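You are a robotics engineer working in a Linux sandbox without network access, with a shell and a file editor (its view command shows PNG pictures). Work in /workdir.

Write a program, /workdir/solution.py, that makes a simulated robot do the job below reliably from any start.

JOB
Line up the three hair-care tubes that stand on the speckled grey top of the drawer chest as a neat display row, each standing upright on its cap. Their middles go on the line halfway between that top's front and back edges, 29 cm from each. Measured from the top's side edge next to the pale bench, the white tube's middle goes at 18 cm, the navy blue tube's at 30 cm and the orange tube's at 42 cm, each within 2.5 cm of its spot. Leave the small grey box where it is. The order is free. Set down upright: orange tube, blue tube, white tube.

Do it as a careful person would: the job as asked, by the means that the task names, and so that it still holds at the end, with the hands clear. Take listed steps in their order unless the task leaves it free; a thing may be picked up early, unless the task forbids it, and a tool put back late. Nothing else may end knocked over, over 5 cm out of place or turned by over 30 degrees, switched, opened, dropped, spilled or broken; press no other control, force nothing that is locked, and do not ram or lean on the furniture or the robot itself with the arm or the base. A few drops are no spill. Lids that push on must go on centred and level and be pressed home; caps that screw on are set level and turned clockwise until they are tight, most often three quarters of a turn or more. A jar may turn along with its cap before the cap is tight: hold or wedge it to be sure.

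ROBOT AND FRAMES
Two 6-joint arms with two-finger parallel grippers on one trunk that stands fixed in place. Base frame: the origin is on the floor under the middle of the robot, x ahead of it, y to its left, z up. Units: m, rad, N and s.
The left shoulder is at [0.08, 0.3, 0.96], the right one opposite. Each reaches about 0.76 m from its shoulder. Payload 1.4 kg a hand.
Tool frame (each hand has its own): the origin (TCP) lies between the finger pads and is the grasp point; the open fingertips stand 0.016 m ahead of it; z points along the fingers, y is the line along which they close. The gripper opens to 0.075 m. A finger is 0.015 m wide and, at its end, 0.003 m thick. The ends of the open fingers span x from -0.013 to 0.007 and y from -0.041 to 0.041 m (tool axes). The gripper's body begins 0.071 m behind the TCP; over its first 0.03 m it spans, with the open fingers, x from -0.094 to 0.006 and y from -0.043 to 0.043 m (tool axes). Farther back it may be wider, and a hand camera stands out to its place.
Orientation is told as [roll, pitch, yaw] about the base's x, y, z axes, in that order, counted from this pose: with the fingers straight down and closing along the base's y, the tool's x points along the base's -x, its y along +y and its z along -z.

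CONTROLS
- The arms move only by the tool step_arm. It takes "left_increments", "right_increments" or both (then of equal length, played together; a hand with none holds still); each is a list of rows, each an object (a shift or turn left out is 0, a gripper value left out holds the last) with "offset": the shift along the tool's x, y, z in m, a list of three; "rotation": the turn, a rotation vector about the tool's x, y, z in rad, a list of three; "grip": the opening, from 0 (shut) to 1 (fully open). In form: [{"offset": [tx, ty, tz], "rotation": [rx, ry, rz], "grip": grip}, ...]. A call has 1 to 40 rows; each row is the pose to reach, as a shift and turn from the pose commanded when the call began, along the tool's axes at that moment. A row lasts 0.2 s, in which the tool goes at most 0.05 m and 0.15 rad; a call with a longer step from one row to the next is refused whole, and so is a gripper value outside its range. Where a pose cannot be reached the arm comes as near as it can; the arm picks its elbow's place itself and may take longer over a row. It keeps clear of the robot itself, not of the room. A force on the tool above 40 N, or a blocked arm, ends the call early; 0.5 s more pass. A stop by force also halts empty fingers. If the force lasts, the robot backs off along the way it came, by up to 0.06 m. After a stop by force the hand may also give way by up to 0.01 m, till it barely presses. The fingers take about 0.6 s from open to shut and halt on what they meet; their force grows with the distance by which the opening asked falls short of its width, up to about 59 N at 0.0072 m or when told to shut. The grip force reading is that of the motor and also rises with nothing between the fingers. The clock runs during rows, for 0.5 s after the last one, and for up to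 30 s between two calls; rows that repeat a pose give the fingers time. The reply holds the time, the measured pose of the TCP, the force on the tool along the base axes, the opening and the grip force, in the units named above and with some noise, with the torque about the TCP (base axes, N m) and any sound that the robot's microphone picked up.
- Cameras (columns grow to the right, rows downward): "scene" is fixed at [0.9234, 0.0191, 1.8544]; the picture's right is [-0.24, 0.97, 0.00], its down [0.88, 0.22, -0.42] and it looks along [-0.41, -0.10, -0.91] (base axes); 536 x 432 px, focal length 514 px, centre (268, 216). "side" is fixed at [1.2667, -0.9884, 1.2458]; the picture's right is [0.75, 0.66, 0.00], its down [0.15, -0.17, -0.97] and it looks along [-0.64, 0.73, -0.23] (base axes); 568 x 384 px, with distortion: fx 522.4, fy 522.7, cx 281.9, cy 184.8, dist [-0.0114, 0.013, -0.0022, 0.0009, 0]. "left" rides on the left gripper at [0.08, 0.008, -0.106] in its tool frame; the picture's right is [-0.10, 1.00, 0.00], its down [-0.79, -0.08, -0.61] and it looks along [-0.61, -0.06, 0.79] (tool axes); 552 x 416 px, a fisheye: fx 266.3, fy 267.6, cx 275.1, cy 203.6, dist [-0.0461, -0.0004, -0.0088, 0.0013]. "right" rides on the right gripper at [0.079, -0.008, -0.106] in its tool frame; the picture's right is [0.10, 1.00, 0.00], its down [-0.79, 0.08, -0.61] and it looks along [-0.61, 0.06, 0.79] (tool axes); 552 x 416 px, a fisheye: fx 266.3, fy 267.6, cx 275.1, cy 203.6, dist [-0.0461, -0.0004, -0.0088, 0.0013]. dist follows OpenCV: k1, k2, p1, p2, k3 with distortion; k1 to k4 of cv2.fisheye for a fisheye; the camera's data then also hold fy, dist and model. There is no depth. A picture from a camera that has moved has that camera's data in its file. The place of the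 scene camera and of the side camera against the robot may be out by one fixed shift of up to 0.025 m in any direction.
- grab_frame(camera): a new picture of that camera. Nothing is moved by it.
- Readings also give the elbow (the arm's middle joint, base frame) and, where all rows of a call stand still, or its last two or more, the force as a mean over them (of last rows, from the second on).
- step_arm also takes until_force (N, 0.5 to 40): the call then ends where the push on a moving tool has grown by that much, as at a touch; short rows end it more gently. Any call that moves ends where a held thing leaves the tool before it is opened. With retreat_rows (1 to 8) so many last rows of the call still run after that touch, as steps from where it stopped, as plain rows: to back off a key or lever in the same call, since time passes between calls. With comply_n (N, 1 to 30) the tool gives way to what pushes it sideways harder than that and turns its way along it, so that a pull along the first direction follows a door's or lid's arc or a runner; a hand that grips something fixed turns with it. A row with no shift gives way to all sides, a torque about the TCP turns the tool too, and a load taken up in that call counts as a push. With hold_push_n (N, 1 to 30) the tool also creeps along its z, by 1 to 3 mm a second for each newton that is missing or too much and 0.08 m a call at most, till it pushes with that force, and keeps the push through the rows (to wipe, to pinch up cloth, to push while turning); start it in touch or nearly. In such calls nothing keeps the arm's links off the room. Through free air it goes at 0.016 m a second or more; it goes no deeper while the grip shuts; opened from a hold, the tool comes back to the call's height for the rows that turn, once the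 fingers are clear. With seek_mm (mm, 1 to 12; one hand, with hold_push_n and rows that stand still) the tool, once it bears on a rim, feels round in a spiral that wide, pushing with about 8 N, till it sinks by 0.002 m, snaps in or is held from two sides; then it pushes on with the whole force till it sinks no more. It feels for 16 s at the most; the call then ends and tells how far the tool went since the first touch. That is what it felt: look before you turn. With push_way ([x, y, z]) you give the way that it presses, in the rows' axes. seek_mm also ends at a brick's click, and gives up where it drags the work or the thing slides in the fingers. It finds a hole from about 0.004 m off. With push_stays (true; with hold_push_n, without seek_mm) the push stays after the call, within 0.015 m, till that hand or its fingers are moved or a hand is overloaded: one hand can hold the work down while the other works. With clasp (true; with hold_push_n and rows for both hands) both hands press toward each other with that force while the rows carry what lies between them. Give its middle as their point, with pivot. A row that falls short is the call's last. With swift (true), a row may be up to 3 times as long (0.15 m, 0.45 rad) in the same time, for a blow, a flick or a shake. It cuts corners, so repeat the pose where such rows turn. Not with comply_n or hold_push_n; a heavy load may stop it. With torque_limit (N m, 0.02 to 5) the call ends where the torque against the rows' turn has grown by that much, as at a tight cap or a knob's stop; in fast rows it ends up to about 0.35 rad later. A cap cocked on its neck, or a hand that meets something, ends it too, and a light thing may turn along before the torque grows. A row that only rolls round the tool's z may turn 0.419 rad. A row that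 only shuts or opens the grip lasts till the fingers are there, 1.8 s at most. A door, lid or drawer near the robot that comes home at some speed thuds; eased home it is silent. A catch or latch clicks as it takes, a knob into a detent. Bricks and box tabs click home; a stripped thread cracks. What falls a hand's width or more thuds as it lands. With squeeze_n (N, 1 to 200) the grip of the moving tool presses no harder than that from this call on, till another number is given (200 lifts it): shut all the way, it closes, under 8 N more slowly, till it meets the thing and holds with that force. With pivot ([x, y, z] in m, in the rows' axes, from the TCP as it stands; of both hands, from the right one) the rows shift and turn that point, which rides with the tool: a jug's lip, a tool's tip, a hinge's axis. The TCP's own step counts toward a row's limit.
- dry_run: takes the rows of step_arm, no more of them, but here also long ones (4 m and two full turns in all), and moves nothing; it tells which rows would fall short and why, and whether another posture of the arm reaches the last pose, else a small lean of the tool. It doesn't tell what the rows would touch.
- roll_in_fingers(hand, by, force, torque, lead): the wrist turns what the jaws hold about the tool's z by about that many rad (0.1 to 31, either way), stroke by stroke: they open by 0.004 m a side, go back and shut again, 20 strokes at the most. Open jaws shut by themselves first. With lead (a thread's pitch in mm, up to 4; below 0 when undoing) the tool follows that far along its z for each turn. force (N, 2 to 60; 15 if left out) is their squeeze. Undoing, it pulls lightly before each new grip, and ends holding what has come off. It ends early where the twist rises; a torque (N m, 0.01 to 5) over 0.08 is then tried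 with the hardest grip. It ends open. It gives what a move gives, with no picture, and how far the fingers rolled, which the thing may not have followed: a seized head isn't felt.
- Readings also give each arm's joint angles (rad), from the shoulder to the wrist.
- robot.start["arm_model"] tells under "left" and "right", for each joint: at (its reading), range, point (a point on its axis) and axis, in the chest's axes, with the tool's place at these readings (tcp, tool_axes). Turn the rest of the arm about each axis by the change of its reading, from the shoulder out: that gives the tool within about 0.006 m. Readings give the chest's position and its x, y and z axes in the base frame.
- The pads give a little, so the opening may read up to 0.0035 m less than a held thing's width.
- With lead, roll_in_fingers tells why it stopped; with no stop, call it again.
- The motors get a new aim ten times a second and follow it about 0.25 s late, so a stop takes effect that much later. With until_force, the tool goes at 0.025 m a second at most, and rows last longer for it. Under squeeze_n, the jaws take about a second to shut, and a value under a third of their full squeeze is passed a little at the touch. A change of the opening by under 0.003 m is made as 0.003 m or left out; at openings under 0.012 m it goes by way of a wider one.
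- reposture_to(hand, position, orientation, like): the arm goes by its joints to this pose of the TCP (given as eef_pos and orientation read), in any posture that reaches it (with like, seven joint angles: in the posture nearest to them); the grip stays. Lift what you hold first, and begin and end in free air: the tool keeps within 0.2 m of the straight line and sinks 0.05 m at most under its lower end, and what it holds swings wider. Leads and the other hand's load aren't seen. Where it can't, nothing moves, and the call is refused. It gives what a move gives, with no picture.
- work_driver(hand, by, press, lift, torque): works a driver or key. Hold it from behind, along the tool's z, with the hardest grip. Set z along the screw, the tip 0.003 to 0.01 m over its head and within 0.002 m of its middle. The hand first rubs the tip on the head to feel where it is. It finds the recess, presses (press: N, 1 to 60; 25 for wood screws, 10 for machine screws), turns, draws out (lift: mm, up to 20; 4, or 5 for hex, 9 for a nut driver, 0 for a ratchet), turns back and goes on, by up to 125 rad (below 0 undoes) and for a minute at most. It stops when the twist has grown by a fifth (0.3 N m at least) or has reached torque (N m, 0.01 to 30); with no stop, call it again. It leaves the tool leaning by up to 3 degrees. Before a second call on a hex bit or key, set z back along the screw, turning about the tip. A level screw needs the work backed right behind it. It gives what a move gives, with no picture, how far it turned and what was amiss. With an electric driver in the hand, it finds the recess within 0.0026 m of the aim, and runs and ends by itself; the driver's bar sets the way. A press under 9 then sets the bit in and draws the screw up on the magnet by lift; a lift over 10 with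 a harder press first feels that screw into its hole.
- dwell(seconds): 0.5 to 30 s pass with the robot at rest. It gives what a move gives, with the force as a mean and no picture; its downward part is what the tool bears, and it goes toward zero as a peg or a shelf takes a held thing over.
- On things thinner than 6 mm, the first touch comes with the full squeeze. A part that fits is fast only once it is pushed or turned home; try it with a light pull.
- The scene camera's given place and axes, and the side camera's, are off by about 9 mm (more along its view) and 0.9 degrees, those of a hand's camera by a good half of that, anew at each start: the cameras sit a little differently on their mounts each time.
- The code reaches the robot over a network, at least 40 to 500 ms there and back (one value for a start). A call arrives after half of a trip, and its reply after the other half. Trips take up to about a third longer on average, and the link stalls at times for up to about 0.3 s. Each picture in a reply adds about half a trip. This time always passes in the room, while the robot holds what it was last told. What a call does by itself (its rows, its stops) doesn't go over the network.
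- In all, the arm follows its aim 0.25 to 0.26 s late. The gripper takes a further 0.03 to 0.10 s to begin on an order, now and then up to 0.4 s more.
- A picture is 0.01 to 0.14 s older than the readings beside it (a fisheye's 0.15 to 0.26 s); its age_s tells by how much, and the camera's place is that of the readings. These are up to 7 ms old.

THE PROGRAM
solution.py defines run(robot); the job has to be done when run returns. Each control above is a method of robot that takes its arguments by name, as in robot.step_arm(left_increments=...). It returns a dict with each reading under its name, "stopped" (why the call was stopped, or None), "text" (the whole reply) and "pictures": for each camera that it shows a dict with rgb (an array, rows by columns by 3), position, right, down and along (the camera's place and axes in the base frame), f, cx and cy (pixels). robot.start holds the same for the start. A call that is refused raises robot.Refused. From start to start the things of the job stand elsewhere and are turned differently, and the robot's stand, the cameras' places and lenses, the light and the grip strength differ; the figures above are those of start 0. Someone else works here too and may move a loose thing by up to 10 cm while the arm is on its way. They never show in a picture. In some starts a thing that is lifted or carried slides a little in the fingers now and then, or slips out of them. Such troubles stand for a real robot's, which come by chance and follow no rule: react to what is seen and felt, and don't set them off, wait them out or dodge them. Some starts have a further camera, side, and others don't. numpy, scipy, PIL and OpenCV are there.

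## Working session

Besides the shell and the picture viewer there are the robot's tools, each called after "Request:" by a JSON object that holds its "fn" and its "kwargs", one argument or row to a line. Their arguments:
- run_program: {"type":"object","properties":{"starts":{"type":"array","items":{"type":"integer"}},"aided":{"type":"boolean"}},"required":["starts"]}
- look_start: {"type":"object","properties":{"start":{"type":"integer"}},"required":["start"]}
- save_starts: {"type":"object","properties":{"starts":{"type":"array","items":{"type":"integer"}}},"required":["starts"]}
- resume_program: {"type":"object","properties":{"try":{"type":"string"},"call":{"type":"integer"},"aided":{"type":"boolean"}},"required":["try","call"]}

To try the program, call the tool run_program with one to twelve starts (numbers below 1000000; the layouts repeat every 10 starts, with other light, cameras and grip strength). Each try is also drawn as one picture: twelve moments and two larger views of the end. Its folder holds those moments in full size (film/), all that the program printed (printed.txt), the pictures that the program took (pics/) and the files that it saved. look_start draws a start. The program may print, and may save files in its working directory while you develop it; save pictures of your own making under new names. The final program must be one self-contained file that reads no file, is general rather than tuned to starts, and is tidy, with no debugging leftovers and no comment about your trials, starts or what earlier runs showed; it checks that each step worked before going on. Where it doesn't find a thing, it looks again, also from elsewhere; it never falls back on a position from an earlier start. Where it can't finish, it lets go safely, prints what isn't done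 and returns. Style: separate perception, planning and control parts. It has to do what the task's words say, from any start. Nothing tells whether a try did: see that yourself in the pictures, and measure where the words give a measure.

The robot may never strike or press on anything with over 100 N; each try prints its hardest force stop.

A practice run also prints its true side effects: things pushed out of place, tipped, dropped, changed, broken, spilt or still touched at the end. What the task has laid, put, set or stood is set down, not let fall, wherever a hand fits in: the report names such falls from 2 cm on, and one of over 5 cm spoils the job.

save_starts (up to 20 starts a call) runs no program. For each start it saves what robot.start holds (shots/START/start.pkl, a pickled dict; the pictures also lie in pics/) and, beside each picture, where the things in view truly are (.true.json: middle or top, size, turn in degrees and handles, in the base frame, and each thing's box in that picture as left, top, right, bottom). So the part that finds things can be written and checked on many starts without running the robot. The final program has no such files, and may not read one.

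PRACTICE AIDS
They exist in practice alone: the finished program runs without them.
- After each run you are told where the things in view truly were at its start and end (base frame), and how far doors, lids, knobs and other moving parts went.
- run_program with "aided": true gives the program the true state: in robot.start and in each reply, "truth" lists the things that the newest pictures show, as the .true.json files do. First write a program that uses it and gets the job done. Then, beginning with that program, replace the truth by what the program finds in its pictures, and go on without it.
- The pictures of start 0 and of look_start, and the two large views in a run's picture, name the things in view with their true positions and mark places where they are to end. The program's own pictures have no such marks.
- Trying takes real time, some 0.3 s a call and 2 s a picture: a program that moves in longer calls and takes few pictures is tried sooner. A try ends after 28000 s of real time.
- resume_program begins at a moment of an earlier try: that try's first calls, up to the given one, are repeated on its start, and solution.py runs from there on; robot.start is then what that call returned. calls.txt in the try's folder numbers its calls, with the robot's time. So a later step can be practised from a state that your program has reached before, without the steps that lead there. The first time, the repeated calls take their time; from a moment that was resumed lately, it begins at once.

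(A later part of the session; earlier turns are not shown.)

Request:
{"fn": "run_program", "kwargs": {
  "starts": [214,20,21,22,23,25,26,27,28,29],
  "aided": true
}}

```text
start 214: the program ran to its end; ended at 203 s after 117 calls; force stops 0; side effects: none; picture: runs/041_start214/film.png
truly, at the start (base frame, m): orange conditioner tube middle [0.5, -0.038, 0.969], turned 110.0 degrees; supply chest worktop top [0.62, 0.02, 0.87], turned 90.0 degrees; navy hair mask tube middle [0.52, 0.092, 0.974], turned 60.0 degrees; white scalp cream tube middle [0.51, -0.178, 0.959], turned 130.0 degrees; scalp cream flip lid middle [0.51, -0.178, 0.873], turned to -0.0 degrees (shut 0.0, open 150.0); hair mask flip lid middle [0.52, 0.092, 0.873], turned to -0.0 degrees (shut 0.0, open 150.0); conditioner flip lid middle [0.5, -0.038, 0.873], turned to -0.0 degrees (shut 0.0, open 150.0)
truly, at the end (base frame, m): orange conditioner tube middle [0.615, -0.104, 0.969], turned 95.0 degrees; supply chest worktop top [0.62, 0.02, 0.87], turned 90.0 degrees; navy hair mask tube middle [0.624, 0.025, 0.974], turned 60.0 degrees; white scalp cream tube middle [0.615, 0.133, 0.959], turned 146.0 degrees; scalp cream flip lid middle [0.615, 0.133, 0.873], turned to -0.0 degrees (shut 0.0, open 150.0)
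truly, parts that move: scalp cream flip lid turns from 0 (shut) to 150 (open) degrees: -0 at the start, -0 to -0 on the way, -0 at the end; hair mask flip lid turns from 0 (shut) to 150 (open) degrees: -0 at the start, -0 to -0 on the way, -0 at the end; conditioner flip lid turns from 0 (shut) to 150 (open) degrees: -0 at the start, -0 to -0 on the way, -0 at the end; top supply chest drawer slides from 0 (shut) to 445 (open) mm: 0 at the start, 0 to 0 on the way, 0 at the end; second supply chest drawer slides from 0 (shut) to 445 (open) mm: 0 at the start, 0 to 0 on the way, 0 at the end
('none', 1)

start 20: the program ran to its end; ended at 380 s after 199 calls; force stops 0; side effects: none; picture: runs/041_start20/film.png
truly, at the start (base frame, m): orange conditioner tube middle [0.5, -0.018, 0.969], turned 110.0 degrees; supply chest worktop top [0.62, 0.02, 0.87], turned 90.0 degrees; navy hair mask tube middle [0.52, 0.112, 0.974], turned 60.0 degrees; white scalp cream tube middle [0.51, -0.158, 0.959], turned 130.0 degrees; scalp cream flip lid middle [0.51, -0.158, 0.873], turned to -0.0 degrees (shut 0.0, open 150.0); hair mask flip lid middle [0.52, 0.112, 0.873], turned to -0.0 degrees (shut 0.0, open 150.0); conditioner flip lid middle [0.5, -0.018, 0.873], turned to -0.0 degrees (shut 0.0, open 150.0)
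truly, at the end (base frame, m): orange conditioner tube middle [0.623, -0.099, 0.969], turned 91.0 degrees; supply chest worktop top [0.62, 0.02, 0.87], turned 90.0 degrees; navy hair mask tube middle [0.621, 0.019, 0.974], turned 115.0 degrees; white scalp cream tube middle [0.623, 0.143, 0.959], turned 149.0 degrees
truly, parts that move: scalp cream flip lid turns from 0 (shut) to 150 (open) degrees: -0 at the start, -0 to -0 on the way, -0 at the end; hair mask flip lid turns from 0 (shut) to 150 (open) degrees: -0 at the start, -0 to -0 on the way, -0 at the end; conditioner flip lid turns from 0 (shut) to 150 (open) degrees: -0 at the start, -0 to -0 on the way, -0 at the end; top supply chest drawer slides from 0 (shut) to 445 (open) mm: 0 at the start, 0 to 0 on the way, 0 at the end; second supply chest drawer slides from 0 (shut) to 445 (open) mm: 0 at the start, 0 to 0 on the way, 0 at the end
('topple_90', 5)
Setback: the left hand was stopped: made up by the harness.

start 21: the program ran to its end; ended at 217 s after 119 calls; force stops 0; side effects: none; picture: runs/041_start21/film.png
truly, at the start (base frame, m): orange conditioner tube middle [0.5, -0.094, 0.969], turned 110.0 degrees; supply chest worktop top [0.62, -0.03, 0.87], turned 90.0 degrees; navy hair mask tube middle [0.52, 0.036, 0.974], turned 60.0 degrees; white scalp cream tube middle [0.51, -0.234, 0.959], turned 130.0 degrees; scalp cream flip lid middle [0.51, -0.234, 0.873], turned to -0.0 degrees (shut 0.0, open 150.0); conditioner flip lid middle [0.5, -0.094, 0.873], turned to -0.0 degrees (shut 0.0, open 150.0); hair mask flip lid middle [0.52, 0.036, 0.873], turned to -0.0 degrees (shut 0.0, open 150.0)
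truly, at the end (base frame, m): orange conditioner tube middle [0.621, -0.149, 0.969], turned 78.0 degrees; supply chest worktop top [0.62, -0.03, 0.87], turned 90.0 degrees; navy hair mask tube middle [0.622, -0.03, 0.974], turned 61.0 degrees; white scalp cream tube middle [0.619, 0.089, 0.959], turned 146.0 degrees
truly, parts that move: scalp cream flip lid turns from 0 (shut) to 150 (open) degrees: -0 at the start, -0 to -0 on the way, -0 at the end; conditioner flip lid turns from 0 (shut) to 150 (open) degrees: -0 at the start, -0 to -0 on the way, -0 at the end; hair mask flip lid turns from 0 (shut) to 150 (open) degrees: -0 at the start, -0 to -0 on the way, -0 at the end; top supply chest drawer slides from 0 (shut) to 445 (open) mm: 0 at the start, 0 to 0 on the way, 0 at the end; second supply chest drawer slides from 0 (shut) to 445 (open) mm: 0 at the start, 0 to 0 on the way, 0 at the end
('moved', 1)
Setback: the orange tube is not where it was.

start 22: the program ran to its end; ended at 311 s after 188 calls; force stops 0; side effects: none; picture: runs/041_start22/film.png
truly, at the start (base frame, m): orange conditioner tube middle [0.55, 0.134, 0.969], turned 110.0 degrees; supply chest worktop top [0.67, 0.02, 0.87], turned 90.0 degrees; navy hair mask tube middle [0.57, 0.264, 0.974], turned 60.0 degrees; white scalp cream tube middle [0.56, -0.006, 0.959], turned 130.0 degrees; hair mask flip lid middle [0.57, 0.264, 0.873], turned to -0.0 degrees (shut 0.0, open 150.0); conditioner flip lid middle [0.55, 0.134, 0.873], turned to -0.0 degrees (shut 0.0, open 150.0); scalp cream flip lid middle [0.56, -0.006, 0.873], turned to -0.0 degrees (shut 0.0, open 150.0)
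truly, at the end (base frame, m): orange conditioner tube middle [0.668, -0.095, 0.969], turned 92.0 degrees; supply chest worktop top [0.67, 0.02, 0.87], turned 90.0 degrees; navy hair mask tube middle [0.674, 0.015, 0.974], turned 58.0 degrees; white scalp cream tube middle [0.668, 0.14, 0.959], turned 171.0 degrees
truly, parts that move: hair mask flip lid turns from 0 (shut) to 150 (open) degrees: -0 at the start, -0 to -0 on the way, -0 at the end; conditioner flip lid turns from 0 (shut) to 150 (open) degrees: -0 at the start, -0 to -0 on the way, -0 at the end; scalp cream flip lid turns from 0 (shut) to 150 (open) degrees: -0 at the start, -0 to -0 on the way, -0 at the end; top supply chest drawer slides from 0 (shut) to 445 (open) mm: 0 at the start, 0 to 0 on the way, 0 at the end; second supply chest drawer slides from 0 (shut) to 445 (open) mm: 0 at the start, 0 to 0 on the way, 0 at the end
('moved_other', 2)
Setback: the white tube is not where it was.

start 23: the program ran to its end; ended at 318 s after 183 calls; force stops 0; side effects: none; picture: runs/041_start23/film.png
truly, at the start (base frame, m): orange conditioner tube middle [0.431, -0.03, 0.969], turned 110.0 degrees; supply chest worktop top [0.62, -0.03, 0.87], turned 90.0 degrees; navy hair mask tube middle [0.451, 0.1, 0.974], turned 60.0 degrees; white scalp cream tube middle [0.441, -0.17, 0.959], turned 130.0 degrees; scalp cream flip lid middle [0.441, -0.17, 0.873], turned to -0.0 degrees (shut 0.0, open 150.0); hair mask flip lid middle [0.451, 0.1, 0.873], turned to -0.0 degrees (shut 0.0, open 150.0); conditioner flip lid middle [0.431, -0.03, 0.873], turned to -0.0 degrees (shut 0.0, open 150.0)
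truly, at the end (base frame, m): orange conditioner tube middle [0.623, -0.143, 0.969], turned 150.0 degrees; supply chest worktop top [0.62, -0.03, 0.87], turned 90.0 degrees; navy hair mask tube middle [0.623, -0.032, 0.974], turned 67.0 degrees; white scalp cream tube middle [0.62, 0.089, 0.959], turned 140.0 degrees
truly, parts that move: scalp cream flip lid turns from 0 (shut) to 150 (open) degrees: -0 at the start, -0 to -0 on the way, -0 at the end; hair mask flip lid turns from 0 (shut) to 150 (open) degrees: -0 at the start, -0 to -0 on the way, -0 at the end; conditioner flip lid turns from 0 (shut) to 150 (open) degrees: -0 at the start, -0 to -0 on the way, -0 at the end; top supply chest drawer slides from 0 (shut) to 445 (open) mm: 0 at the start, 0 to 0 on the way, 0 at the end
('drop', 1)
Setback: the left hand was stopped: made up by the harness.

start 25: the program ran to its end; ended at 265 s after 153 calls; force stops 0; side effects: none; picture: runs/041_start25/film.png
truly, at the start (base frame, m): orange conditioner tube middle [0.432, 0.02, 0.969], turned 110.0 degrees; supply chest worktop top [0.62, 0.02, 0.87], turned 90.0 degrees; navy hair mask tube middle [0.452, 0.15, 0.974], turned 60.0 degrees; white scalp cream tube middle [0.442, -0.12, 0.959], turned 130.0 degrees; hair mask flip lid middle [0.452, 0.15, 0.873], turned to -0.0 degrees (shut 0.0, open 150.0); scalp cream flip lid middle [0.442, -0.12, 0.873], turned to -0.0 degrees (shut 0.0, open 150.0); conditioner flip lid middle [0.432, 0.02, 0.873], turned to -0.0 degrees (shut 0.0, open 150.0)
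truly, at the end (base frame, m): orange conditioner tube middle [0.613, -0.108, 0.969], turned 151.0 degrees; supply chest worktop top [0.62, 0.02, 0.87], turned 90.0 degrees; navy hair mask tube middle [0.623, 0.019, 0.974], turned 60.0 degrees; white scalp cream tube middle [0.62, 0.141, 0.959], turned 152.0 degrees
truly, parts that move: hair mask flip lid turns from 0 (shut) to 150 (open) degrees: -0 at the start, -0 to -0 on the way, -0 at the end; scalp cream flip lid turns from 0 (shut) to 150 (open) degrees: -0 at the start, -0 to -0 on the way, -0 at the end; conditioner flip lid turns from 0 (shut) to 150 (open) degrees: -0 at the start, -0 to -0 on the way, -0 at the end; top supply chest drawer slides from 0 (shut) to 445 (open) mm: 0 at the start, 0 to 0 on the way, 0 at the end
('moved_late', 1)
Setback: the navy tube is not where it was.

start 26: the program ran to its end; ended at 499 s after 172 calls; force stops 0; side effects: orange tube tipped; orange tube on the floor; orange tube was dropped, not set down; picture: runs/041_start26/film.png
truly, at the start (base frame, m): orange conditioner tube middle [0.455, -0.03, 0.969], turned 110.0 degrees; supply chest worktop top [0.67, -0.03, 0.87], turned 90.0 degrees; navy hair mask tube middle [0.475, 0.1, 0.974], turned 60.0 degrees; white scalp cream tube middle [0.465, -0.17, 0.959], turned 130.0 degrees; scalp cream flip lid middle [0.465, -0.17, 0.873], turned to -0.0 degrees (shut 0.0, open 150.0); hair mask flip lid middle [0.475, 0.1, 0.873], turned to -0.0 degrees (shut 0.0, open 150.0); conditioner flip lid middle [0.455, -0.03, 0.873], turned to -0.0 degrees (shut 0.0, open 150.0)
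truly, at the end (base frame, m): orange conditioner tube middle [0.128, -0.32, 0.017], turned -113.0 degrees; supply chest worktop top [0.67, -0.03, 0.87], turned 90.0 degrees; navy hair mask tube middle [0.673, -0.027, 0.974], turned 60.0 degrees; white scalp cream tube middle [0.668, 0.085, 0.959], turned -172.0 degrees
truly, parts that move: scalp cream flip lid turns from 0 (shut) to 150 (open) degrees: -0 at the start, -0 to -0 on the way, -0 at the end; hair mask flip lid turns from 0 (shut) to 150 (open) degrees: -0 at the start, -0 to -0 on the way, -0 at the end; conditioner flip lid turns from 0 (shut) to 150 (open) degrees: -0 at the start, -0 to -0 on the way, 0 at the end; top supply chest drawer slides from 0 (shut) to 445 (open) mm: 0 at the start, 0 to 0 on the way, 0 at the end; second supply chest drawer slides from 0 (shut) to 445 (open) mm: 0 at the start, 0 to 0 on the way, 0 at the end
('topple_90', 1)
Setback: the right hand was stopped: made up by the harness.
Not done: the orange tube was not found.

start 27: the program ran to its end; ended at 480 s after 216 calls; force stops 0; side effects: none; picture: runs/041_start27/film.png
truly, at the start (base frame, m): orange conditioner tube middle [0.5, 0.13, 0.969], turned 110.0 degrees; supply chest worktop top [0.62, 0.02, 0.87], turned 90.0 degrees; navy hair mask tube middle [0.52, 0.26, 0.974], turned 60.0 degrees; white scalp cream tube middle [0.51, -0.01, 0.959], turned 130.0 degrees; hair mask flip lid middle [0.52, 0.26, 0.873], turned to -0.0 degrees (shut 0.0, open 150.0); conditioner flip lid middle [0.5, 0.13, 0.873], turned to -0.0 degrees (shut 0.0, open 150.0); scalp cream flip lid middle [0.51, -0.01, 0.873], turned to -0.0 degrees (shut 0.0, open 150.0)
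truly, at the end (base frame, m): orange conditioner tube middle [0.62, -0.107, 0.969], turned 97.0 degrees; supply chest worktop top [0.62, 0.02, 0.87], turned 90.0 degrees; navy hair mask tube middle [0.623, 0.021, 0.974], turned 57.0 degrees; white scalp cream tube middle [0.617, 0.143, 0.959], turned 179.0 degrees; scalp cream flip lid middle [0.617, 0.143, 0.873], turned to -0.0 degrees (shut 0.0, open 150.0)
truly, parts that move: hair mask flip lid turns from 0 (shut) to 150 (open) degrees: -0 at the start, -0 to -0 on the way, -0 at the end; conditioner flip lid turns from 0 (shut) to 150 (open) degrees: -0 at the start, -0 to -0 on the way, -0 at the end; scalp cream flip lid turns from 0 (shut) to 150 (open) degrees: -0 at the start, -0 to -0 on the way, -0 at the end; top supply chest drawer slides from 0 (shut) to 445 (open) mm: 0 at the start, 0 to 0 on the way, 0 at the end; second supply chest drawer slides from 0 (shut) to 445 (open) mm: 0 at the start, 0 to 0 on the way, 0 at the end
('hide_white', 1)
Setback: the left hand was stopped: stopped in row 3 (left hand): the held thing left the tool; the commanded pose is now the measured one.

start 28: the program ran to its end; ended at 355 s after 148 calls; force stops 0; side effects: none; picture: runs/041_start28/film.png
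truly, at the start (base frame, m): orange conditioner tube middle [0.5, -0.087, 0.969], turned 110.0 degrees; supply chest worktop top [0.62, 0.02, 0.87], turned 90.0 degrees; navy hair mask tube middle [0.52, 0.043, 0.974], turned 60.0 degrees; white scalp cream tube middle [0.51, -0.227, 0.959], turned 130.0 degrees; scalp cream flip lid middle [0.51, -0.227, 0.873], turned to -0.0 degrees (shut 0.0, open 150.0); conditioner flip lid middle [0.5, -0.087, 0.873], turned to -0.0 degrees (shut 0.0, open 150.0); hair mask flip lid middle [0.52, 0.043, 0.873], turned to -0.0 degrees (shut 0.0, open 150.0); top supply chest drawer middle [0.686, 0.02, 0.744], slid to 0.0 (shut 0.0, open 0.445)
truly, at the end (base frame, m): orange conditioner tube middle [0.618, -0.097, 0.969], turned 94.0 degrees; supply chest worktop top [0.62, 0.02, 0.87], turned 90.0 degrees; navy hair mask tube middle [0.614, 0.015, 0.974], turned 60.0 degrees; white scalp cream tube middle [0.615, 0.147, 0.959], turned 156.0 degrees
truly, parts that move: scalp cream flip lid turns from 0 (shut) to 150 (open) degrees: -0 at the start, -0 to -0 on the way, -0 at the end; conditioner flip lid turns from 0 (shut) to 150 (open) degrees: -0 at the start, -0 to -0 on the way, -0 at the end; hair mask flip lid turns from 0 (shut) to 150 (open) degrees: -0 at the start, -0 to -0 on the way, -0 at the end; top supply chest drawer slides from 0 (shut) to 445 (open) mm: 0 at the start, 0 to 0 on the way, 0 at the end
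('hide_navy', 1)

start 29: the program ran to its end; ended at 417 s after 206 calls; force stops 0; side effects: none; picture: runs/041_start29/film.png
truly, at the start (base frame, m): orange conditioner tube middle [0.55, 0.012, 0.969], turned 110.0 degrees; supply chest worktop top [0.67, 0.07, 0.87], turned 90.0 degrees; navy hair mask tube middle [0.57, 0.142, 0.974], turned 60.0 degrees; white scalp cream tube middle [0.56, -0.128, 0.959], turned 130.0 degrees; scalp cream flip lid middle [0.56, -0.128, 0.873], turned to -0.0 degrees (shut 0.0, open 150.0); hair mask flip lid middle [0.57, 0.142, 0.873], turned to -0.0 degrees (shut 0.0, open 150.0); conditioner flip lid middle [0.55, 0.012, 0.873], turned to -0.0 degrees (shut 0.0, open 150.0)
truly, at the end (base frame, m): orange conditioner tube middle [0.663, -0.047, 0.969], turned 105.0 degrees; supply chest worktop top [0.67, 0.07, 0.87], turned 90.0 degrees; navy hair mask tube middle [0.674, 0.068, 0.974], turned 60.0 degrees; white scalp cream tube middle [0.674, 0.189, 0.959], turned 146.0 degrees
truly, parts that move: scalp cream flip lid turns from 0 (shut) to 150 (open) degrees: -0 at the start, -0 to -0 on the way, -0 at the end; hair mask flip lid turns from 0 (shut) to 150 (open) degrees: -0 at the start, -0 to -0 on the way, -0 at the end; conditioner flip lid turns from 0 (shut) to 150 (open) degrees: -0 at the start, -0 to -0 on the way, -0 at the end; top supply chest drawer slides from 0 (shut) to 445 (open) mm: 0 at the start, 0 to 0 on the way, 0 at the end; second supply chest drawer slides from 0 (shut) to 445 (open) mm: 0 at the start, 0 to 0 on the way, 0 at the end
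('hide_orange', 1)
```

```bash
cd /workdir; cp dev/final_v4.py solution.py; python dev/summ.py 'runs/041_*'
```

```text
041_start20 miss [3, 1, 4] maxtilt [3, 96, 3] release z/tilt 0/1 0/2 0/1 0/2 lift [ 0 16 30] ['61:n10mm29deg', '62:n69mm85deg', '63:n60mm96deg', '64:n0mm96deg', '65:n0mm96deg', '66:n0mm96deg', '67:n0mm96deg', '68:n0mm96deg', '69:n0mm96deg', '70:n0mm96deg', '71:n0mm96deg', '72:n0mm96deg', '73:n0mm96deg', '74:n0mm96deg', '75:n0mm96deg', '76:n0mm96deg', '77:n3mm96deg', '78:n0mm96deg', '79:n20mm95deg', '80:n0mm95deg', '81:n19mm94deg', '82:n3mm96deg', '83:n0mm96deg', '84:n0mm96deg', '85:n0mm96deg', '86:n0mm96deg', '87:n0mm96deg', '88:n0mm96deg', '89:n0mm96deg', '90:n0mm96deg', '91:n0mm96deg', '92:n0mm96deg', '93:n0mm96deg', '94:n0mm96deg', '95:n0mm96deg', '96:n0mm96deg', '97:n0mm96deg', '98:n0mm96deg', '99:n0mm96deg', '100:n0mm96deg', '101:n0mm96deg']
041_start21 miss [1, 2, 1] maxtilt [3, 2, 3] release z/tilt 0/2 0/1 1/2 lift [ 3 17 26] 
041_start22 miss [5, 6, 2] maxtilt [2, 2, 2] release z/tilt 0/0 0/1 0/1 0/1 0/2 lift [ 4 15 28] 
041_start23 miss [8, 4, 1] maxtilt [2, 2, 11] release z/tilt 0/1 0/1 4/11 0/0 lift [ 0 14 28] ['148:w3mm0deg']
041_start25 miss [11, 3, 1] maxtilt [5, 2, 3] release z/tilt 0/1 1/3 0/2 1/3 lift [ 1 14 29] 
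041_start26 miss [568, 4, 5] maxtilt [160, 2, 3] release z/tilt 0/0 0/2 0/1 lift [ 0 13 28] ['26:o10mm29deg', '27:o123mm160deg', '28:o1030mm0deg', '29:o5mm0deg']
041_start27 miss [7, 3, 4] maxtilt [2, 2, 2] release z/tilt 0/1 0/0 0/2 0/1 0/1 lift [ 1 18 26] 
041_start28 miss [4, 8, 9] maxtilt [2, 4, 6] release z/tilt 0/0 1/3 0/0 lift [ 3 18 26] 
041_start29 miss [8, 4, 4] maxtilt [2, 2, 1] release z/tilt 0/1 0/1 0/0 0/0 0/0 lift [ 0 14 26] 
041_start214 miss [6, 6, 9] maxtilt [2, 2, 2] release z/tilt 0/1 0/1 0/2 lift [ 3 18 22] 
```

```bash
cd /workdir; cmp solution.py dev/final_v4.py && cmp solution.py dev/core.py && echo "solution.py is the self-contained v4"; grep -n "^import\|^from" solution.py
```

```text
solution.py is the self-contained v4
6:import itertools
7:from collections import Counter
8:from contextlib import suppress
9:from dataclasses import dataclass, replace
11:import cv2
12:import numpy as np
13:from scipy.optimize import least_squares
14:from scipy.spatial.transform import Rotation
```

Request:
{"fn": "run_program", "kwargs": {
  "starts": [80,81,82,83,84,85,86,87,88,89]
}}

```text
start 80: the program ran to its end; ended at 164 s after 114 calls; force stops 0; side effects: none; picture: runs/042_start80/film.png
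truly, at the start (base frame, m): orange conditioner tube middle [0.5, -0.018, 0.969], turned 110.0 degrees; supply chest worktop top [0.62, 0.02, 0.87], turned 90.0 degrees; navy hair mask tube middle [0.52, 0.112, 0.974], turned 60.0 degrees; white scalp cream tube middle [0.51, -0.158, 0.959], turned 130.0 degrees; scalp cream flip lid middle [0.51, -0.158, 0.873], turned to -0.0 degrees (shut 0.0, open 150.0); hair mask flip lid middle [0.52, 0.112, 0.873], turned to -0.0 degrees (shut 0.0, open 150.0); conditioner flip lid middle [0.5, -0.018, 0.873], turned to -0.0 degrees (shut 0.0, open 150.0)
truly, at the end (base frame, m): orange conditioner tube middle [0.623, -0.099, 0.969], turned 87.0 degrees; supply chest worktop top [0.62, 0.02, 0.87], turned 90.0 degrees; navy hair mask tube middle [0.624, 0.019, 0.974], turned 57.0 degrees; white scalp cream tube middle [0.618, 0.143, 0.959], turned 147.0 degrees
truly, parts that move: scalp cream flip lid turns from 0 (shut) to 150 (open) degrees: -0 at the start, -0 to -0 on the way, -0 at the end; hair mask flip lid turns from 0 (shut) to 150 (open) degrees: -0 at the start, -0 to -0 on the way, -0 at the end; conditioner flip lid turns from 0 (shut) to 150 (open) degrees: -0 at the start, -0 to -0 on the way, -0 at the end; top supply chest drawer slides from 0 (shut) to 445 (open) mm: 0 at the start, 0 to 0 on the way, 0 at the end; second supply chest drawer slides from 0 (shut) to 445 (open) mm: 0 at the start, 0 to 0 on the way, 0 at the end
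Done: the orange tube stands 7 mm from its spot.
Done: the navy tube stands 4 mm from its spot.
Done: the white tube stands 5 mm from its spot.

start 81: the program ran to its end; ended at 218 s after 117 calls; force stops 0; side effects: none; picture: runs/042_start81/film.png
truly, at the start (base frame, m): orange conditioner tube middle [0.5, -0.094, 0.969], turned 110.0 degrees; supply chest worktop top [0.62, -0.03, 0.87], turned 90.0 degrees; navy hair mask tube middle [0.52, 0.036, 0.974], turned 60.0 degrees; white scalp cream tube middle [0.51, -0.234, 0.959], turned 130.0 degrees; scalp cream flip lid middle [0.51, -0.234, 0.873], turned to -0.0 degrees (shut 0.0, open 150.0); conditioner flip lid middle [0.5, -0.094, 0.873], turned to -0.0 degrees (shut 0.0, open 150.0); hair mask flip lid middle [0.52, 0.036, 0.873], turned to -0.0 degrees (shut 0.0, open 150.0)
truly, at the end (base frame, m): orange conditioner tube middle [0.617, -0.147, 0.969], turned 79.0 degrees; supply chest worktop top [0.62, -0.03, 0.87], turned 90.0 degrees; navy hair mask tube middle [0.624, -0.037, 0.974], turned 52.0 degrees; white scalp cream tube middle [0.624, 0.092, 0.959], turned 147.0 degrees; conditioner flip lid middle [0.617, -0.147, 0.873], turned to -0.0 degrees (shut 0.0, open 150.0)
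truly, parts that move: scalp cream flip lid turns from 0 (shut) to 150 (open) degrees: -0 at the start, -0 to -0 on the way, -0 at the end; conditioner flip lid turns from 0 (shut) to 150 (open) degrees: -0 at the start, -0 to -0 on the way, -0 at the end; hair mask flip lid turns from 0 (shut) to 150 (open) degrees: -0 at the start, -0 to -0 on the way, -0 at the end; top supply chest drawer slides from 0 (shut) to 445 (open) mm: 0 at the start, 0 to 0 on the way, 0 at the end; second supply chest drawer slides from 0 (shut) to 445 (open) mm: 0 at the start, 0 to 0 on the way, 0 at the end
Done: the orange tube stands 6 mm from its spot.
Done: the navy tube stands 5 mm from its spot.
Done: the white tube stands 5 mm from its spot.

start 82: the program ran to its end; ended at 232 s after 157 calls; force stops 0; side effects: none; picture: runs/042_start82/film.png
truly, at the start (base frame, m): orange conditioner tube middle [0.55, 0.134, 0.969], turned 110.0 degrees; supply chest worktop top [0.67, 0.02, 0.87], turned 90.0 degrees; navy hair mask tube middle [0.57, 0.264, 0.974], turned 60.0 degrees; white scalp cream tube middle [0.56, -0.006, 0.959], turned 130.0 degrees; hair mask flip lid middle [0.57, 0.264, 0.873], turned to -0.0 degrees (shut 0.0, open 150.0); conditioner flip lid middle [0.55, 0.134, 0.873], turned to -0.0 degrees (shut 0.0, open 150.0); scalp cream flip lid middle [0.56, -0.006, 0.873], turned to -0.0 degrees (shut 0.0, open 150.0)
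truly, at the end (base frame, m): orange conditioner tube middle [0.666, -0.097, 0.969], turned 95.0 degrees; supply chest worktop top [0.67, 0.02, 0.87], turned 90.0 degrees; navy hair mask tube middle [0.673, 0.017, 0.974], turned 59.0 degrees; white scalp cream tube middle [0.67, 0.141, 0.959], turned 164.0 degrees
truly, parts that move: hair mask flip lid turns from 0 (shut) to 150 (open) degrees: -0 at the start, -0 to -0 on the way, -0 at the end; conditioner flip lid turns from 0 (shut) to 150 (open) degrees: -0 at the start, -0 to -0 on the way, -0 at the end; scalp cream flip lid turns from 0 (shut) to 150 (open) degrees: -0 at the start, -0 to -0 on the way, -0 at the end; top supply chest drawer slides from 0 (shut) to 445 (open) mm: 0 at the start, 0 to 0 on the way, 0 at the end; second supply chest drawer slides from 0 (shut) to 445 (open) mm: 0 at the start, 0 to 0 on the way, 0 at the end
Done: the orange tube stands 6 mm from its spot.
Done: the navy tube stands 5 mm from its spot.
Done: the white tube stands 2 mm from its spot.

start 83: the program ran to its end; ended at 187 s after 128 calls; force stops 0; side effects: none; picture: runs/042_start83/film.png
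truly, at the start (base frame, m): orange conditioner tube middle [0.431, -0.03, 0.969], turned 110.0 degrees; supply chest worktop top [0.62, -0.03, 0.87], turned 90.0 degrees; navy hair mask tube middle [0.451, 0.1, 0.974], turned 60.0 degrees; white scalp cream tube middle [0.441, -0.17, 0.959], turned 130.0 degrees; scalp cream flip lid middle [0.441, -0.17, 0.873], turned to -0.0 degrees (shut 0.0, open 150.0); hair mask flip lid middle [0.451, 0.1, 0.873], turned to -0.0 degrees (shut 0.0, open 150.0); conditioner flip lid middle [0.431, -0.03, 0.873], turned to -0.0 degrees (shut 0.0, open 150.0)
truly, at the end (base frame, m): orange conditioner tube middle [0.623, -0.143, 0.969], turned 149.0 degrees; supply chest worktop top [0.62, -0.03, 0.87], turned 90.0 degrees; navy hair mask tube middle [0.625, -0.024, 0.974], turned 67.0 degrees; white scalp cream tube middle [0.61, 0.089, 0.959], turned 111.0 degrees
truly, parts that move: scalp cream flip lid turns from 0 (shut) to 150 (open) degrees: -0 at the start, -0 to -0 on the way, -0 at the end; hair mask flip lid turns from 0 (shut) to 150 (open) degrees: -0 at the start, -0 to -0 on the way, -0 at the end; conditioner flip lid turns from 0 (shut) to 150 (open) degrees: -0 at the start, -0 to -0 on the way, -0 at the end; top supply chest drawer slides from 0 (shut) to 445 (open) mm: 0 at the start, 0 to 0 on the way, 0 at the end; second supply chest drawer slides from 0 (shut) to 445 (open) mm: 0 at the start, 0 to 0 on the way, 0 at the end
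Done: the orange tube stands 9 mm from its spot.
Done: the navy tube stands 6 mm from its spot.
Done: the white tube stands 11 mm from its spot.

start 84: the program ran to its end; ended at 173 s after 116 calls; force stops 0; side effects: none; picture: runs/042_start84/film.png
truly, at the start (base frame, m): orange conditioner tube middle [0.5, -0.038, 0.969], turned 110.0 degrees; supply chest worktop top [0.62, 0.02, 0.87], turned 90.0 degrees; navy hair mask tube middle [0.52, 0.092, 0.974], turned 60.0 degrees; white scalp cream tube middle [0.51, -0.178, 0.959], turned 130.0 degrees; scalp cream flip lid middle [0.51, -0.178, 0.873], turned to -0.0 degrees (shut 0.0, open 150.0); hair mask flip lid middle [0.52, 0.092, 0.873], turned to -0.0 degrees (shut 0.0, open 150.0); conditioner flip lid middle [0.5, -0.038, 0.873], turned to -0.0 degrees (shut 0.0, open 150.0)
truly, at the end (base frame, m): orange conditioner tube middle [0.618, -0.103, 0.969], turned 94.0 degrees; supply chest worktop top [0.62, 0.02, 0.87], turned 90.0 degrees; navy hair mask tube middle [0.626, 0.025, 0.974], turned 60.0 degrees; white scalp cream tube middle [0.611, 0.143, 0.959], turned 118.0 degrees; scalp cream flip lid middle [0.611, 0.143, 0.873], turned to -0.0 degrees (shut 0.0, open 150.0)
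truly, parts that move: scalp cream flip lid turns from 0 (shut) to 150 (open) degrees: -0 at the start, -0 to -0 on the way, -0 at the end; hair mask flip lid turns from 0 (shut) to 150 (open) degrees: -0 at the start, -0 to -0 on the way, -0 at the end; conditioner flip lid turns from 0 (shut) to 150 (open) degrees: -0 at the start, -0 to -0 on the way, -0 at the end; top supply chest drawer slides from 0 (shut) to 445 (open) mm: 0 at the start, 0 to 0 on the way, 0 at the end
Done: the orange tube stands 2 mm from its spot.
Done: the navy tube stands 6 mm from its spot.
Done: the white tube stands 9 mm from its spot.

start 85: the program ran to its end; ended at 187 s after 119 calls; force stops 0; side effects: none; picture: runs/042_start85/film.png
truly, at the start (base frame, m): orange conditioner tube middle [0.432, 0.02, 0.969], turned 110.0 degrees; supply chest worktop top [0.62, 0.02, 0.87], turned 90.0 degrees; navy hair mask tube middle [0.452, 0.15, 0.974], turned 60.0 degrees; white scalp cream tube middle [0.442, -0.12, 0.959], turned 130.0 degrees; hair mask flip lid middle [0.452, 0.15, 0.873], turned to -0.0 degrees (shut 0.0, open 150.0); scalp cream flip lid middle [0.442, -0.12, 0.873], turned to -0.0 degrees (shut 0.0, open 150.0); conditioner flip lid middle [0.432, 0.02, 0.873], turned to -0.0 degrees (shut 0.0, open 150.0)
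truly, at the end (base frame, m): orange conditioner tube middle [0.616, -0.103, 0.969], turned 87.0 degrees; supply chest worktop top [0.62, 0.02, 0.87], turned 90.0 degrees; navy hair mask tube middle [0.624, 0.019, 0.974], turned 56.0 degrees; white scalp cream tube middle [0.626, 0.145, 0.959], turned 148.0 degrees
truly, parts that move: hair mask flip lid turns from 0 (shut) to 150 (open) degrees: -0 at the start, -0 to -0 on the way, -0 at the end; scalp cream flip lid turns from 0 (shut) to 150 (open) degrees: -0 at the start, -0 to -0 on the way, -0 at the end; conditioner flip lid turns from 0 (shut) to 150 (open) degrees: -0 at the start, -0 to -0 on the way, -0 at the end; top supply chest drawer slides from 0 (shut) to 445 (open) mm: 0 at the start, 0 to 0 on the way, 0 at the end; second supply chest drawer slides from 0 (shut) to 445 (open) mm: 0 at the start, 0 to 0 on the way, 0 at the end
Done: the orange tube stands 3 mm from its spot.
Done: the navy tube stands 4 mm from its spot.
Done: the white tube stands 9 mm from its spot.

start 86: the program ran to its end; ended at 239 s after 163 calls; force stops 0; side effects: none; picture: runs/042_start86/film.png
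truly, at the start (base frame, m): orange conditioner tube middle [0.455, -0.03, 0.969], turned 110.0 degrees; supply chest worktop top [0.67, -0.03, 0.87], turned 90.0 degrees; navy hair mask tube middle [0.475, 0.1, 0.974], turned 60.0 degrees; white scalp cream tube middle [0.465, -0.17, 0.959], turned 130.0 degrees; scalp cream flip lid middle [0.465, -0.17, 0.873], turned to -0.0 degrees (shut 0.0, open 150.0); hair mask flip lid middle [0.475, 0.1, 0.873], turned to -0.0 degrees (shut 0.0, open 150.0); conditioner flip lid middle [0.455, -0.03, 0.873], turned to -0.0 degrees (shut 0.0, open 150.0)
truly, at the end (base frame, m): orange conditioner tube middle [0.672, -0.153, 0.969], turned 164.0 degrees; supply chest worktop top [0.67, -0.03, 0.87], turned 90.0 degrees; navy hair mask tube middle [0.673, -0.028, 0.974], turned 32.0 degrees; white scalp cream tube middle [0.66, 0.087, 0.959], turned 122.0 degrees
truly, parts that move: scalp cream flip lid turns from 0 (shut) to 150 (open) degrees: -0 at the start, -0 to -0 on the way, -0 at the end; hair mask flip lid turns from 0 (shut) to 150 (open) degrees: -0 at the start, -0 to -0 on the way, -0 at the end; conditioner flip lid turns from 0 (shut) to 150 (open) degrees: -0 at the start, -0 to -0 on the way, -0 at the end; top supply chest drawer slides from 0 (shut) to 445 (open) mm: 0 at the start, 0 to 0 on the way, 0 at the end; second supply chest drawer slides from 0 (shut) to 445 (open) mm: 0 at the start, 0 to 0 on the way, 0 at the end
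Done: the orange tube stands 4 mm from its spot.
Done: the navy tube stands 3 mm from its spot.
Done: the white tube stands 11 mm from its spot.

start 87: the program ran to its end; ended at 269 s after 156 calls; force stops 0; side effects: none; picture: runs/042_start87/film.png
truly, at the start (base frame, m): orange conditioner tube middle [0.5, 0.13, 0.969], turned 110.0 degrees; supply chest worktop top [0.62, 0.02, 0.87], turned 90.0 degrees; navy hair mask tube middle [0.52, 0.26, 0.974], turned 60.0 degrees; white scalp cream tube middle [0.51, -0.01, 0.959], turned 130.0 degrees; hair mask flip lid middle [0.52, 0.26, 0.873], turned to -0.0 degrees (shut 0.0, open 150.0); conditioner flip lid middle [0.5, 0.13, 0.873], turned to -0.0 degrees (shut 0.0, open 150.0); scalp cream flip lid middle [0.51, -0.01, 0.873], turned to -0.0 degrees (shut 0.0, open 150.0)
truly, at the end (base frame, m): orange conditioner tube middle [0.621, -0.101, 0.969], turned 126.0 degrees; supply chest worktop top [0.62, 0.02, 0.87], turned 90.0 degrees; navy hair mask tube middle [0.626, 0.014, 0.974], turned 58.0 degrees; white scalp cream tube middle [0.621, 0.138, 0.959], turned 173.0 degrees
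truly, parts that move: hair mask flip lid turns from 0 (shut) to 150 (open) degrees: -0 at the start, -0 to -0 on the way, -0 at the end; conditioner flip lid turns from 0 (shut) to 150 (open) degrees: -0 at the start, -0 to -0 on the way, -0 at the end; scalp cream flip lid turns from 0 (shut) to 150 (open) degrees: -0 at the start, -0 to -0 on the way, -0 at the end; top supply chest drawer slides from 0 (shut) to 445 (open) mm: 0 at the start, 0 to 0 on the way, 0 at the end; second supply chest drawer slides from 0 (shut) to 445 (open) mm: 0 at the start, 0 to 0 on the way, 0 at the end
Done: the orange tube stands 2 mm from its spot.
Done: the navy tube stands 8 mm from its spot.
Done: the white tube stands 2 mm from its spot.

start 88: the program ran to its end; ended at 183 s after 118 calls; force stops 0; side effects: none; picture: runs/042_start88/film.png
truly, at the start (base frame, m): orange conditioner tube middle [0.5, -0.087, 0.969], turned 110.0 degrees; supply chest worktop top [0.62, 0.02, 0.87], turned 90.0 degrees; navy hair mask tube middle [0.52, 0.043, 0.974], turned 60.0 degrees; white scalp cream tube middle [0.51, -0.227, 0.959], turned 130.0 degrees; scalp cream flip lid middle [0.51, -0.227, 0.873], turned to -0.0 degrees (shut 0.0, open 150.0); hair mask flip lid middle [0.52, 0.043, 0.873], turned to -0.0 degrees (shut 0.0, open 150.0); conditioner flip lid middle [0.5, -0.087, 0.873], turned to -0.0 degrees (shut 0.0, open 150.0); top supply chest drawer middle [0.686, 0.02, 0.744], slid to 0.0 (shut 0.0, open 0.445)
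truly, at the end (base frame, m): orange conditioner tube middle [0.619, -0.093, 0.969], turned 103.0 degrees; supply chest worktop top [0.62, 0.02, 0.87], turned 90.0 degrees; navy hair mask tube middle [0.623, 0.016, 0.974], turned 59.0 degrees; white scalp cream tube middle [0.62, 0.145, 0.959], turned 153.0 degrees
truly, parts that move: scalp cream flip lid turns from 0 (shut) to 150 (open) degrees: -0 at the start, -0 to -0 on the way, -0 at the end; hair mask flip lid turns from 0 (shut) to 150 (open) degrees: -0 at the start, -0 to -0 on the way, -0 at the end; conditioner flip lid turns from 0 (shut) to 150 (open) degrees: -0 at the start, -0 to -0 on the way, -0 at the end; top supply chest drawer slides from 0 (shut) to 445 (open) mm: 0 at the start, 0 to 0 on the way, 0 at the end; second supply chest drawer slides from 0 (shut) to 445 (open) mm: 0 at the start, 0 to 0 on the way, 0 at the end
Done: the orange tube stands 7 mm from its spot.
Done: the navy tube stands 5 mm from its spot.
Done: the white tube stands 5 mm from its spot.

start 89: the program ran to its end; ended at 166 s after 114 calls; force stops 0; side effects: none; picture: runs/042_start89/film.png
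truly, at the start (base frame, m): orange conditioner tube middle [0.55, 0.012, 0.969], turned 110.0 degrees; supply chest worktop top [0.67, 0.07, 0.87], turned 90.0 degrees; navy hair mask tube middle [0.57, 0.142, 0.974], turned 60.0 degrees; white scalp cream tube middle [0.56, -0.128, 0.959], turned 130.0 degrees; scalp cream flip lid middle [0.56, -0.128, 0.873], turned to -0.0 degrees (shut 0.0, open 150.0); hair mask flip lid middle [0.57, 0.142, 0.873], turned to -0.0 degrees (shut 0.0, open 150.0); conditioner flip lid middle [0.55, 0.012, 0.873], turned to -0.0 degrees (shut 0.0, open 150.0)
truly, at the end (base frame, m): orange conditioner tube middle [0.667, -0.054, 0.969], turned 95.0 degrees; supply chest worktop top [0.67, 0.07, 0.87], turned 90.0 degrees; navy hair mask tube middle [0.674, 0.074, 0.974], turned 60.0 degrees; white scalp cream tube middle [0.675, 0.188, 0.959], turned 148.0 degrees
truly, parts that move: scalp cream flip lid turns from 0 (shut) to 150 (open) degrees: -0 at the start, -0 to -0 on the way, -0 at the end; hair mask flip lid turns from 0 (shut) to 150 (open) degrees: -0 at the start, -0 to -0 on the way, -0 at the end; conditioner flip lid turns from 0 (shut) to 150 (open) degrees: -0 at the start, -0 to -0 on the way, -0 at the end; top supply chest drawer slides from 0 (shut) to 445 (open) mm: 0 at the start, 0 to 0 on the way, 0 at the end; second supply chest drawer slides from 0 (shut) to 445 (open) mm: 0 at the start, 0 to 0 on the way, 0 at the end
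Done: the orange tube stands 4 mm from its spot.
Done: the navy tube stands 5 mm from its spot.
Done: the white tube stands 7 mm from its spot.
```

```bash
cd /workdir; cmp solution.py dev/final_v4.py && echo "solution == v4"; python - <<'E'
import numpy as np
d={80:((.62,.02),(.623,-.099),(.624,.019),(.618,.143)),
81:((.62,-.03),(.617,-.147),(.624,-.037),(.624,.092)),
82:((.67,.02),(.666,-.097),(.673,.017),(.67,.141)),
83:((.62,-.03),(.623,-.143),(.625,-.024),(.61,.089)),
84:((.62,.02),(.618,-.103),(.626,.025),(.611,.143)),
85:((.62,.02),(.616,-.103),(.624,.019),(.626,.145)),
86:((.67,-.03),(.672,-.153),(.673,-.028),(.66,.087)),
87:((.62,.02),(.621,-.101),(.626,.014),(.621,.138)),
88:((.62,.02),(.619,-.093),(.623,.016),(.62,.145)),
89:((.67,.07),(.667,-.054),(.674,.074),(.675,.188))}
for s,(t,*p) in d.items():
    print(s,[round(1000*float(np.hypot(q[0]-t[0],q[1]-t[1]-o))) for q,o in zip(p,(-.12,0,.12))])
E
echo "lines other than Done:"; grep -v '^Done' runs/040_start*/printed.txt runs/042_start*/printed.txt; echo "stops or thuds in call logs:"; grep -il "left the tool\|thud\|stopped" runs/040_start*/calls.txt runs/042_start*/calls.txt; head -5 runs/042_start86/calls.txt | cut -c1-200
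```

```text
solution == v4
80 [3, 4, 4]
81 [4, 8, 4]
82 [5, 4, 1]
83 [8, 8, 10]
84 [4, 8, 9]
85 [5, 4, 8]
86 [4, 4, 10]
87 [1, 8, 2]
88 [7, 5, 5]
89 [5, 6, 5]
lines other than Done:
stops or thuds in call logs:
1 1.6 s step_arm
2 3.8 s step_arm
3 5.6 s step_arm
4 7.1 s step_arm
5 9.3 s step_arm
```

View /workdir/runs/042_start86/film.png

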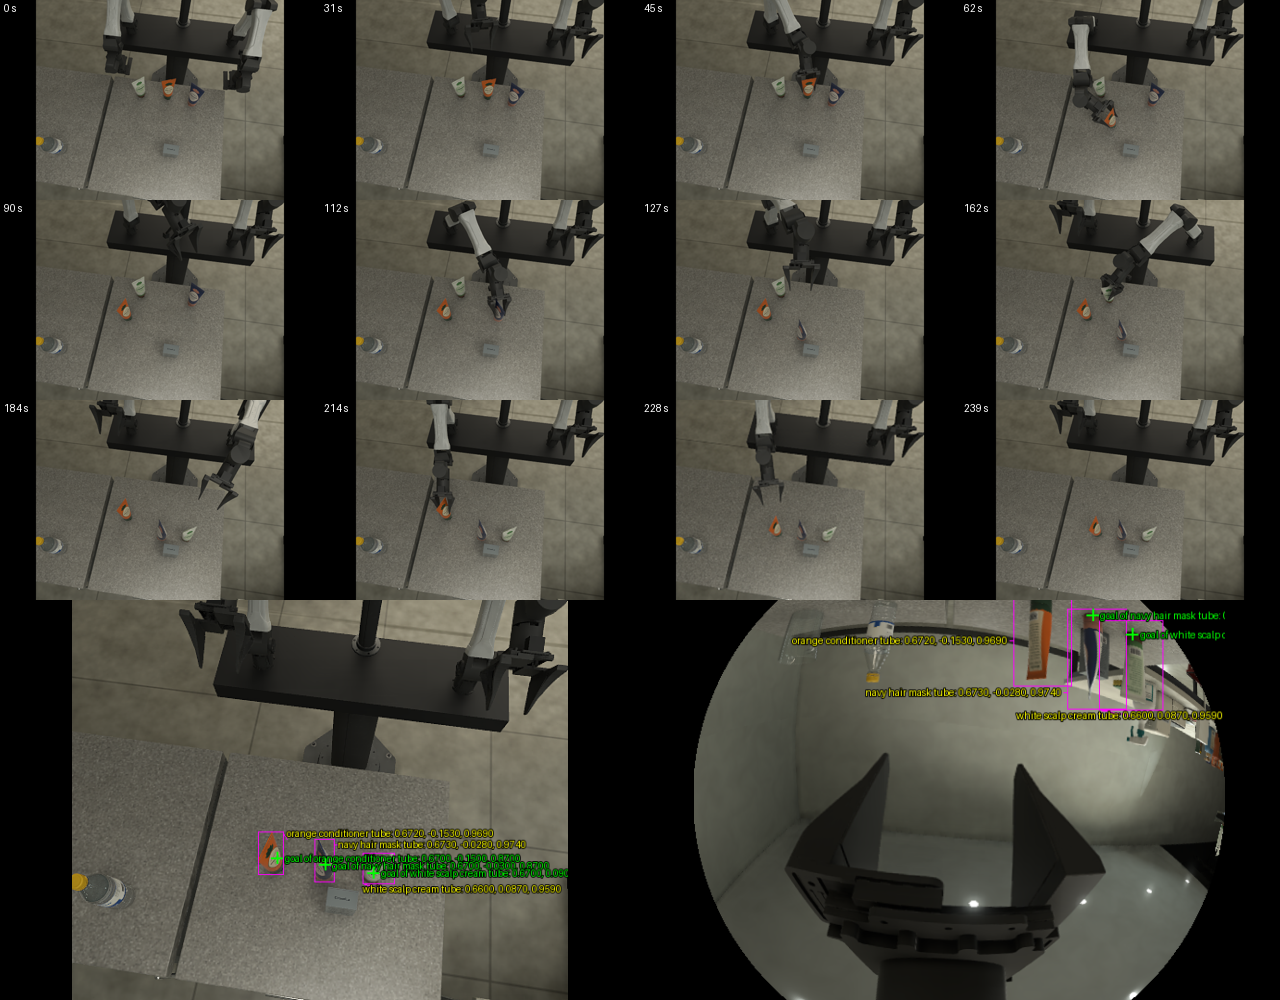

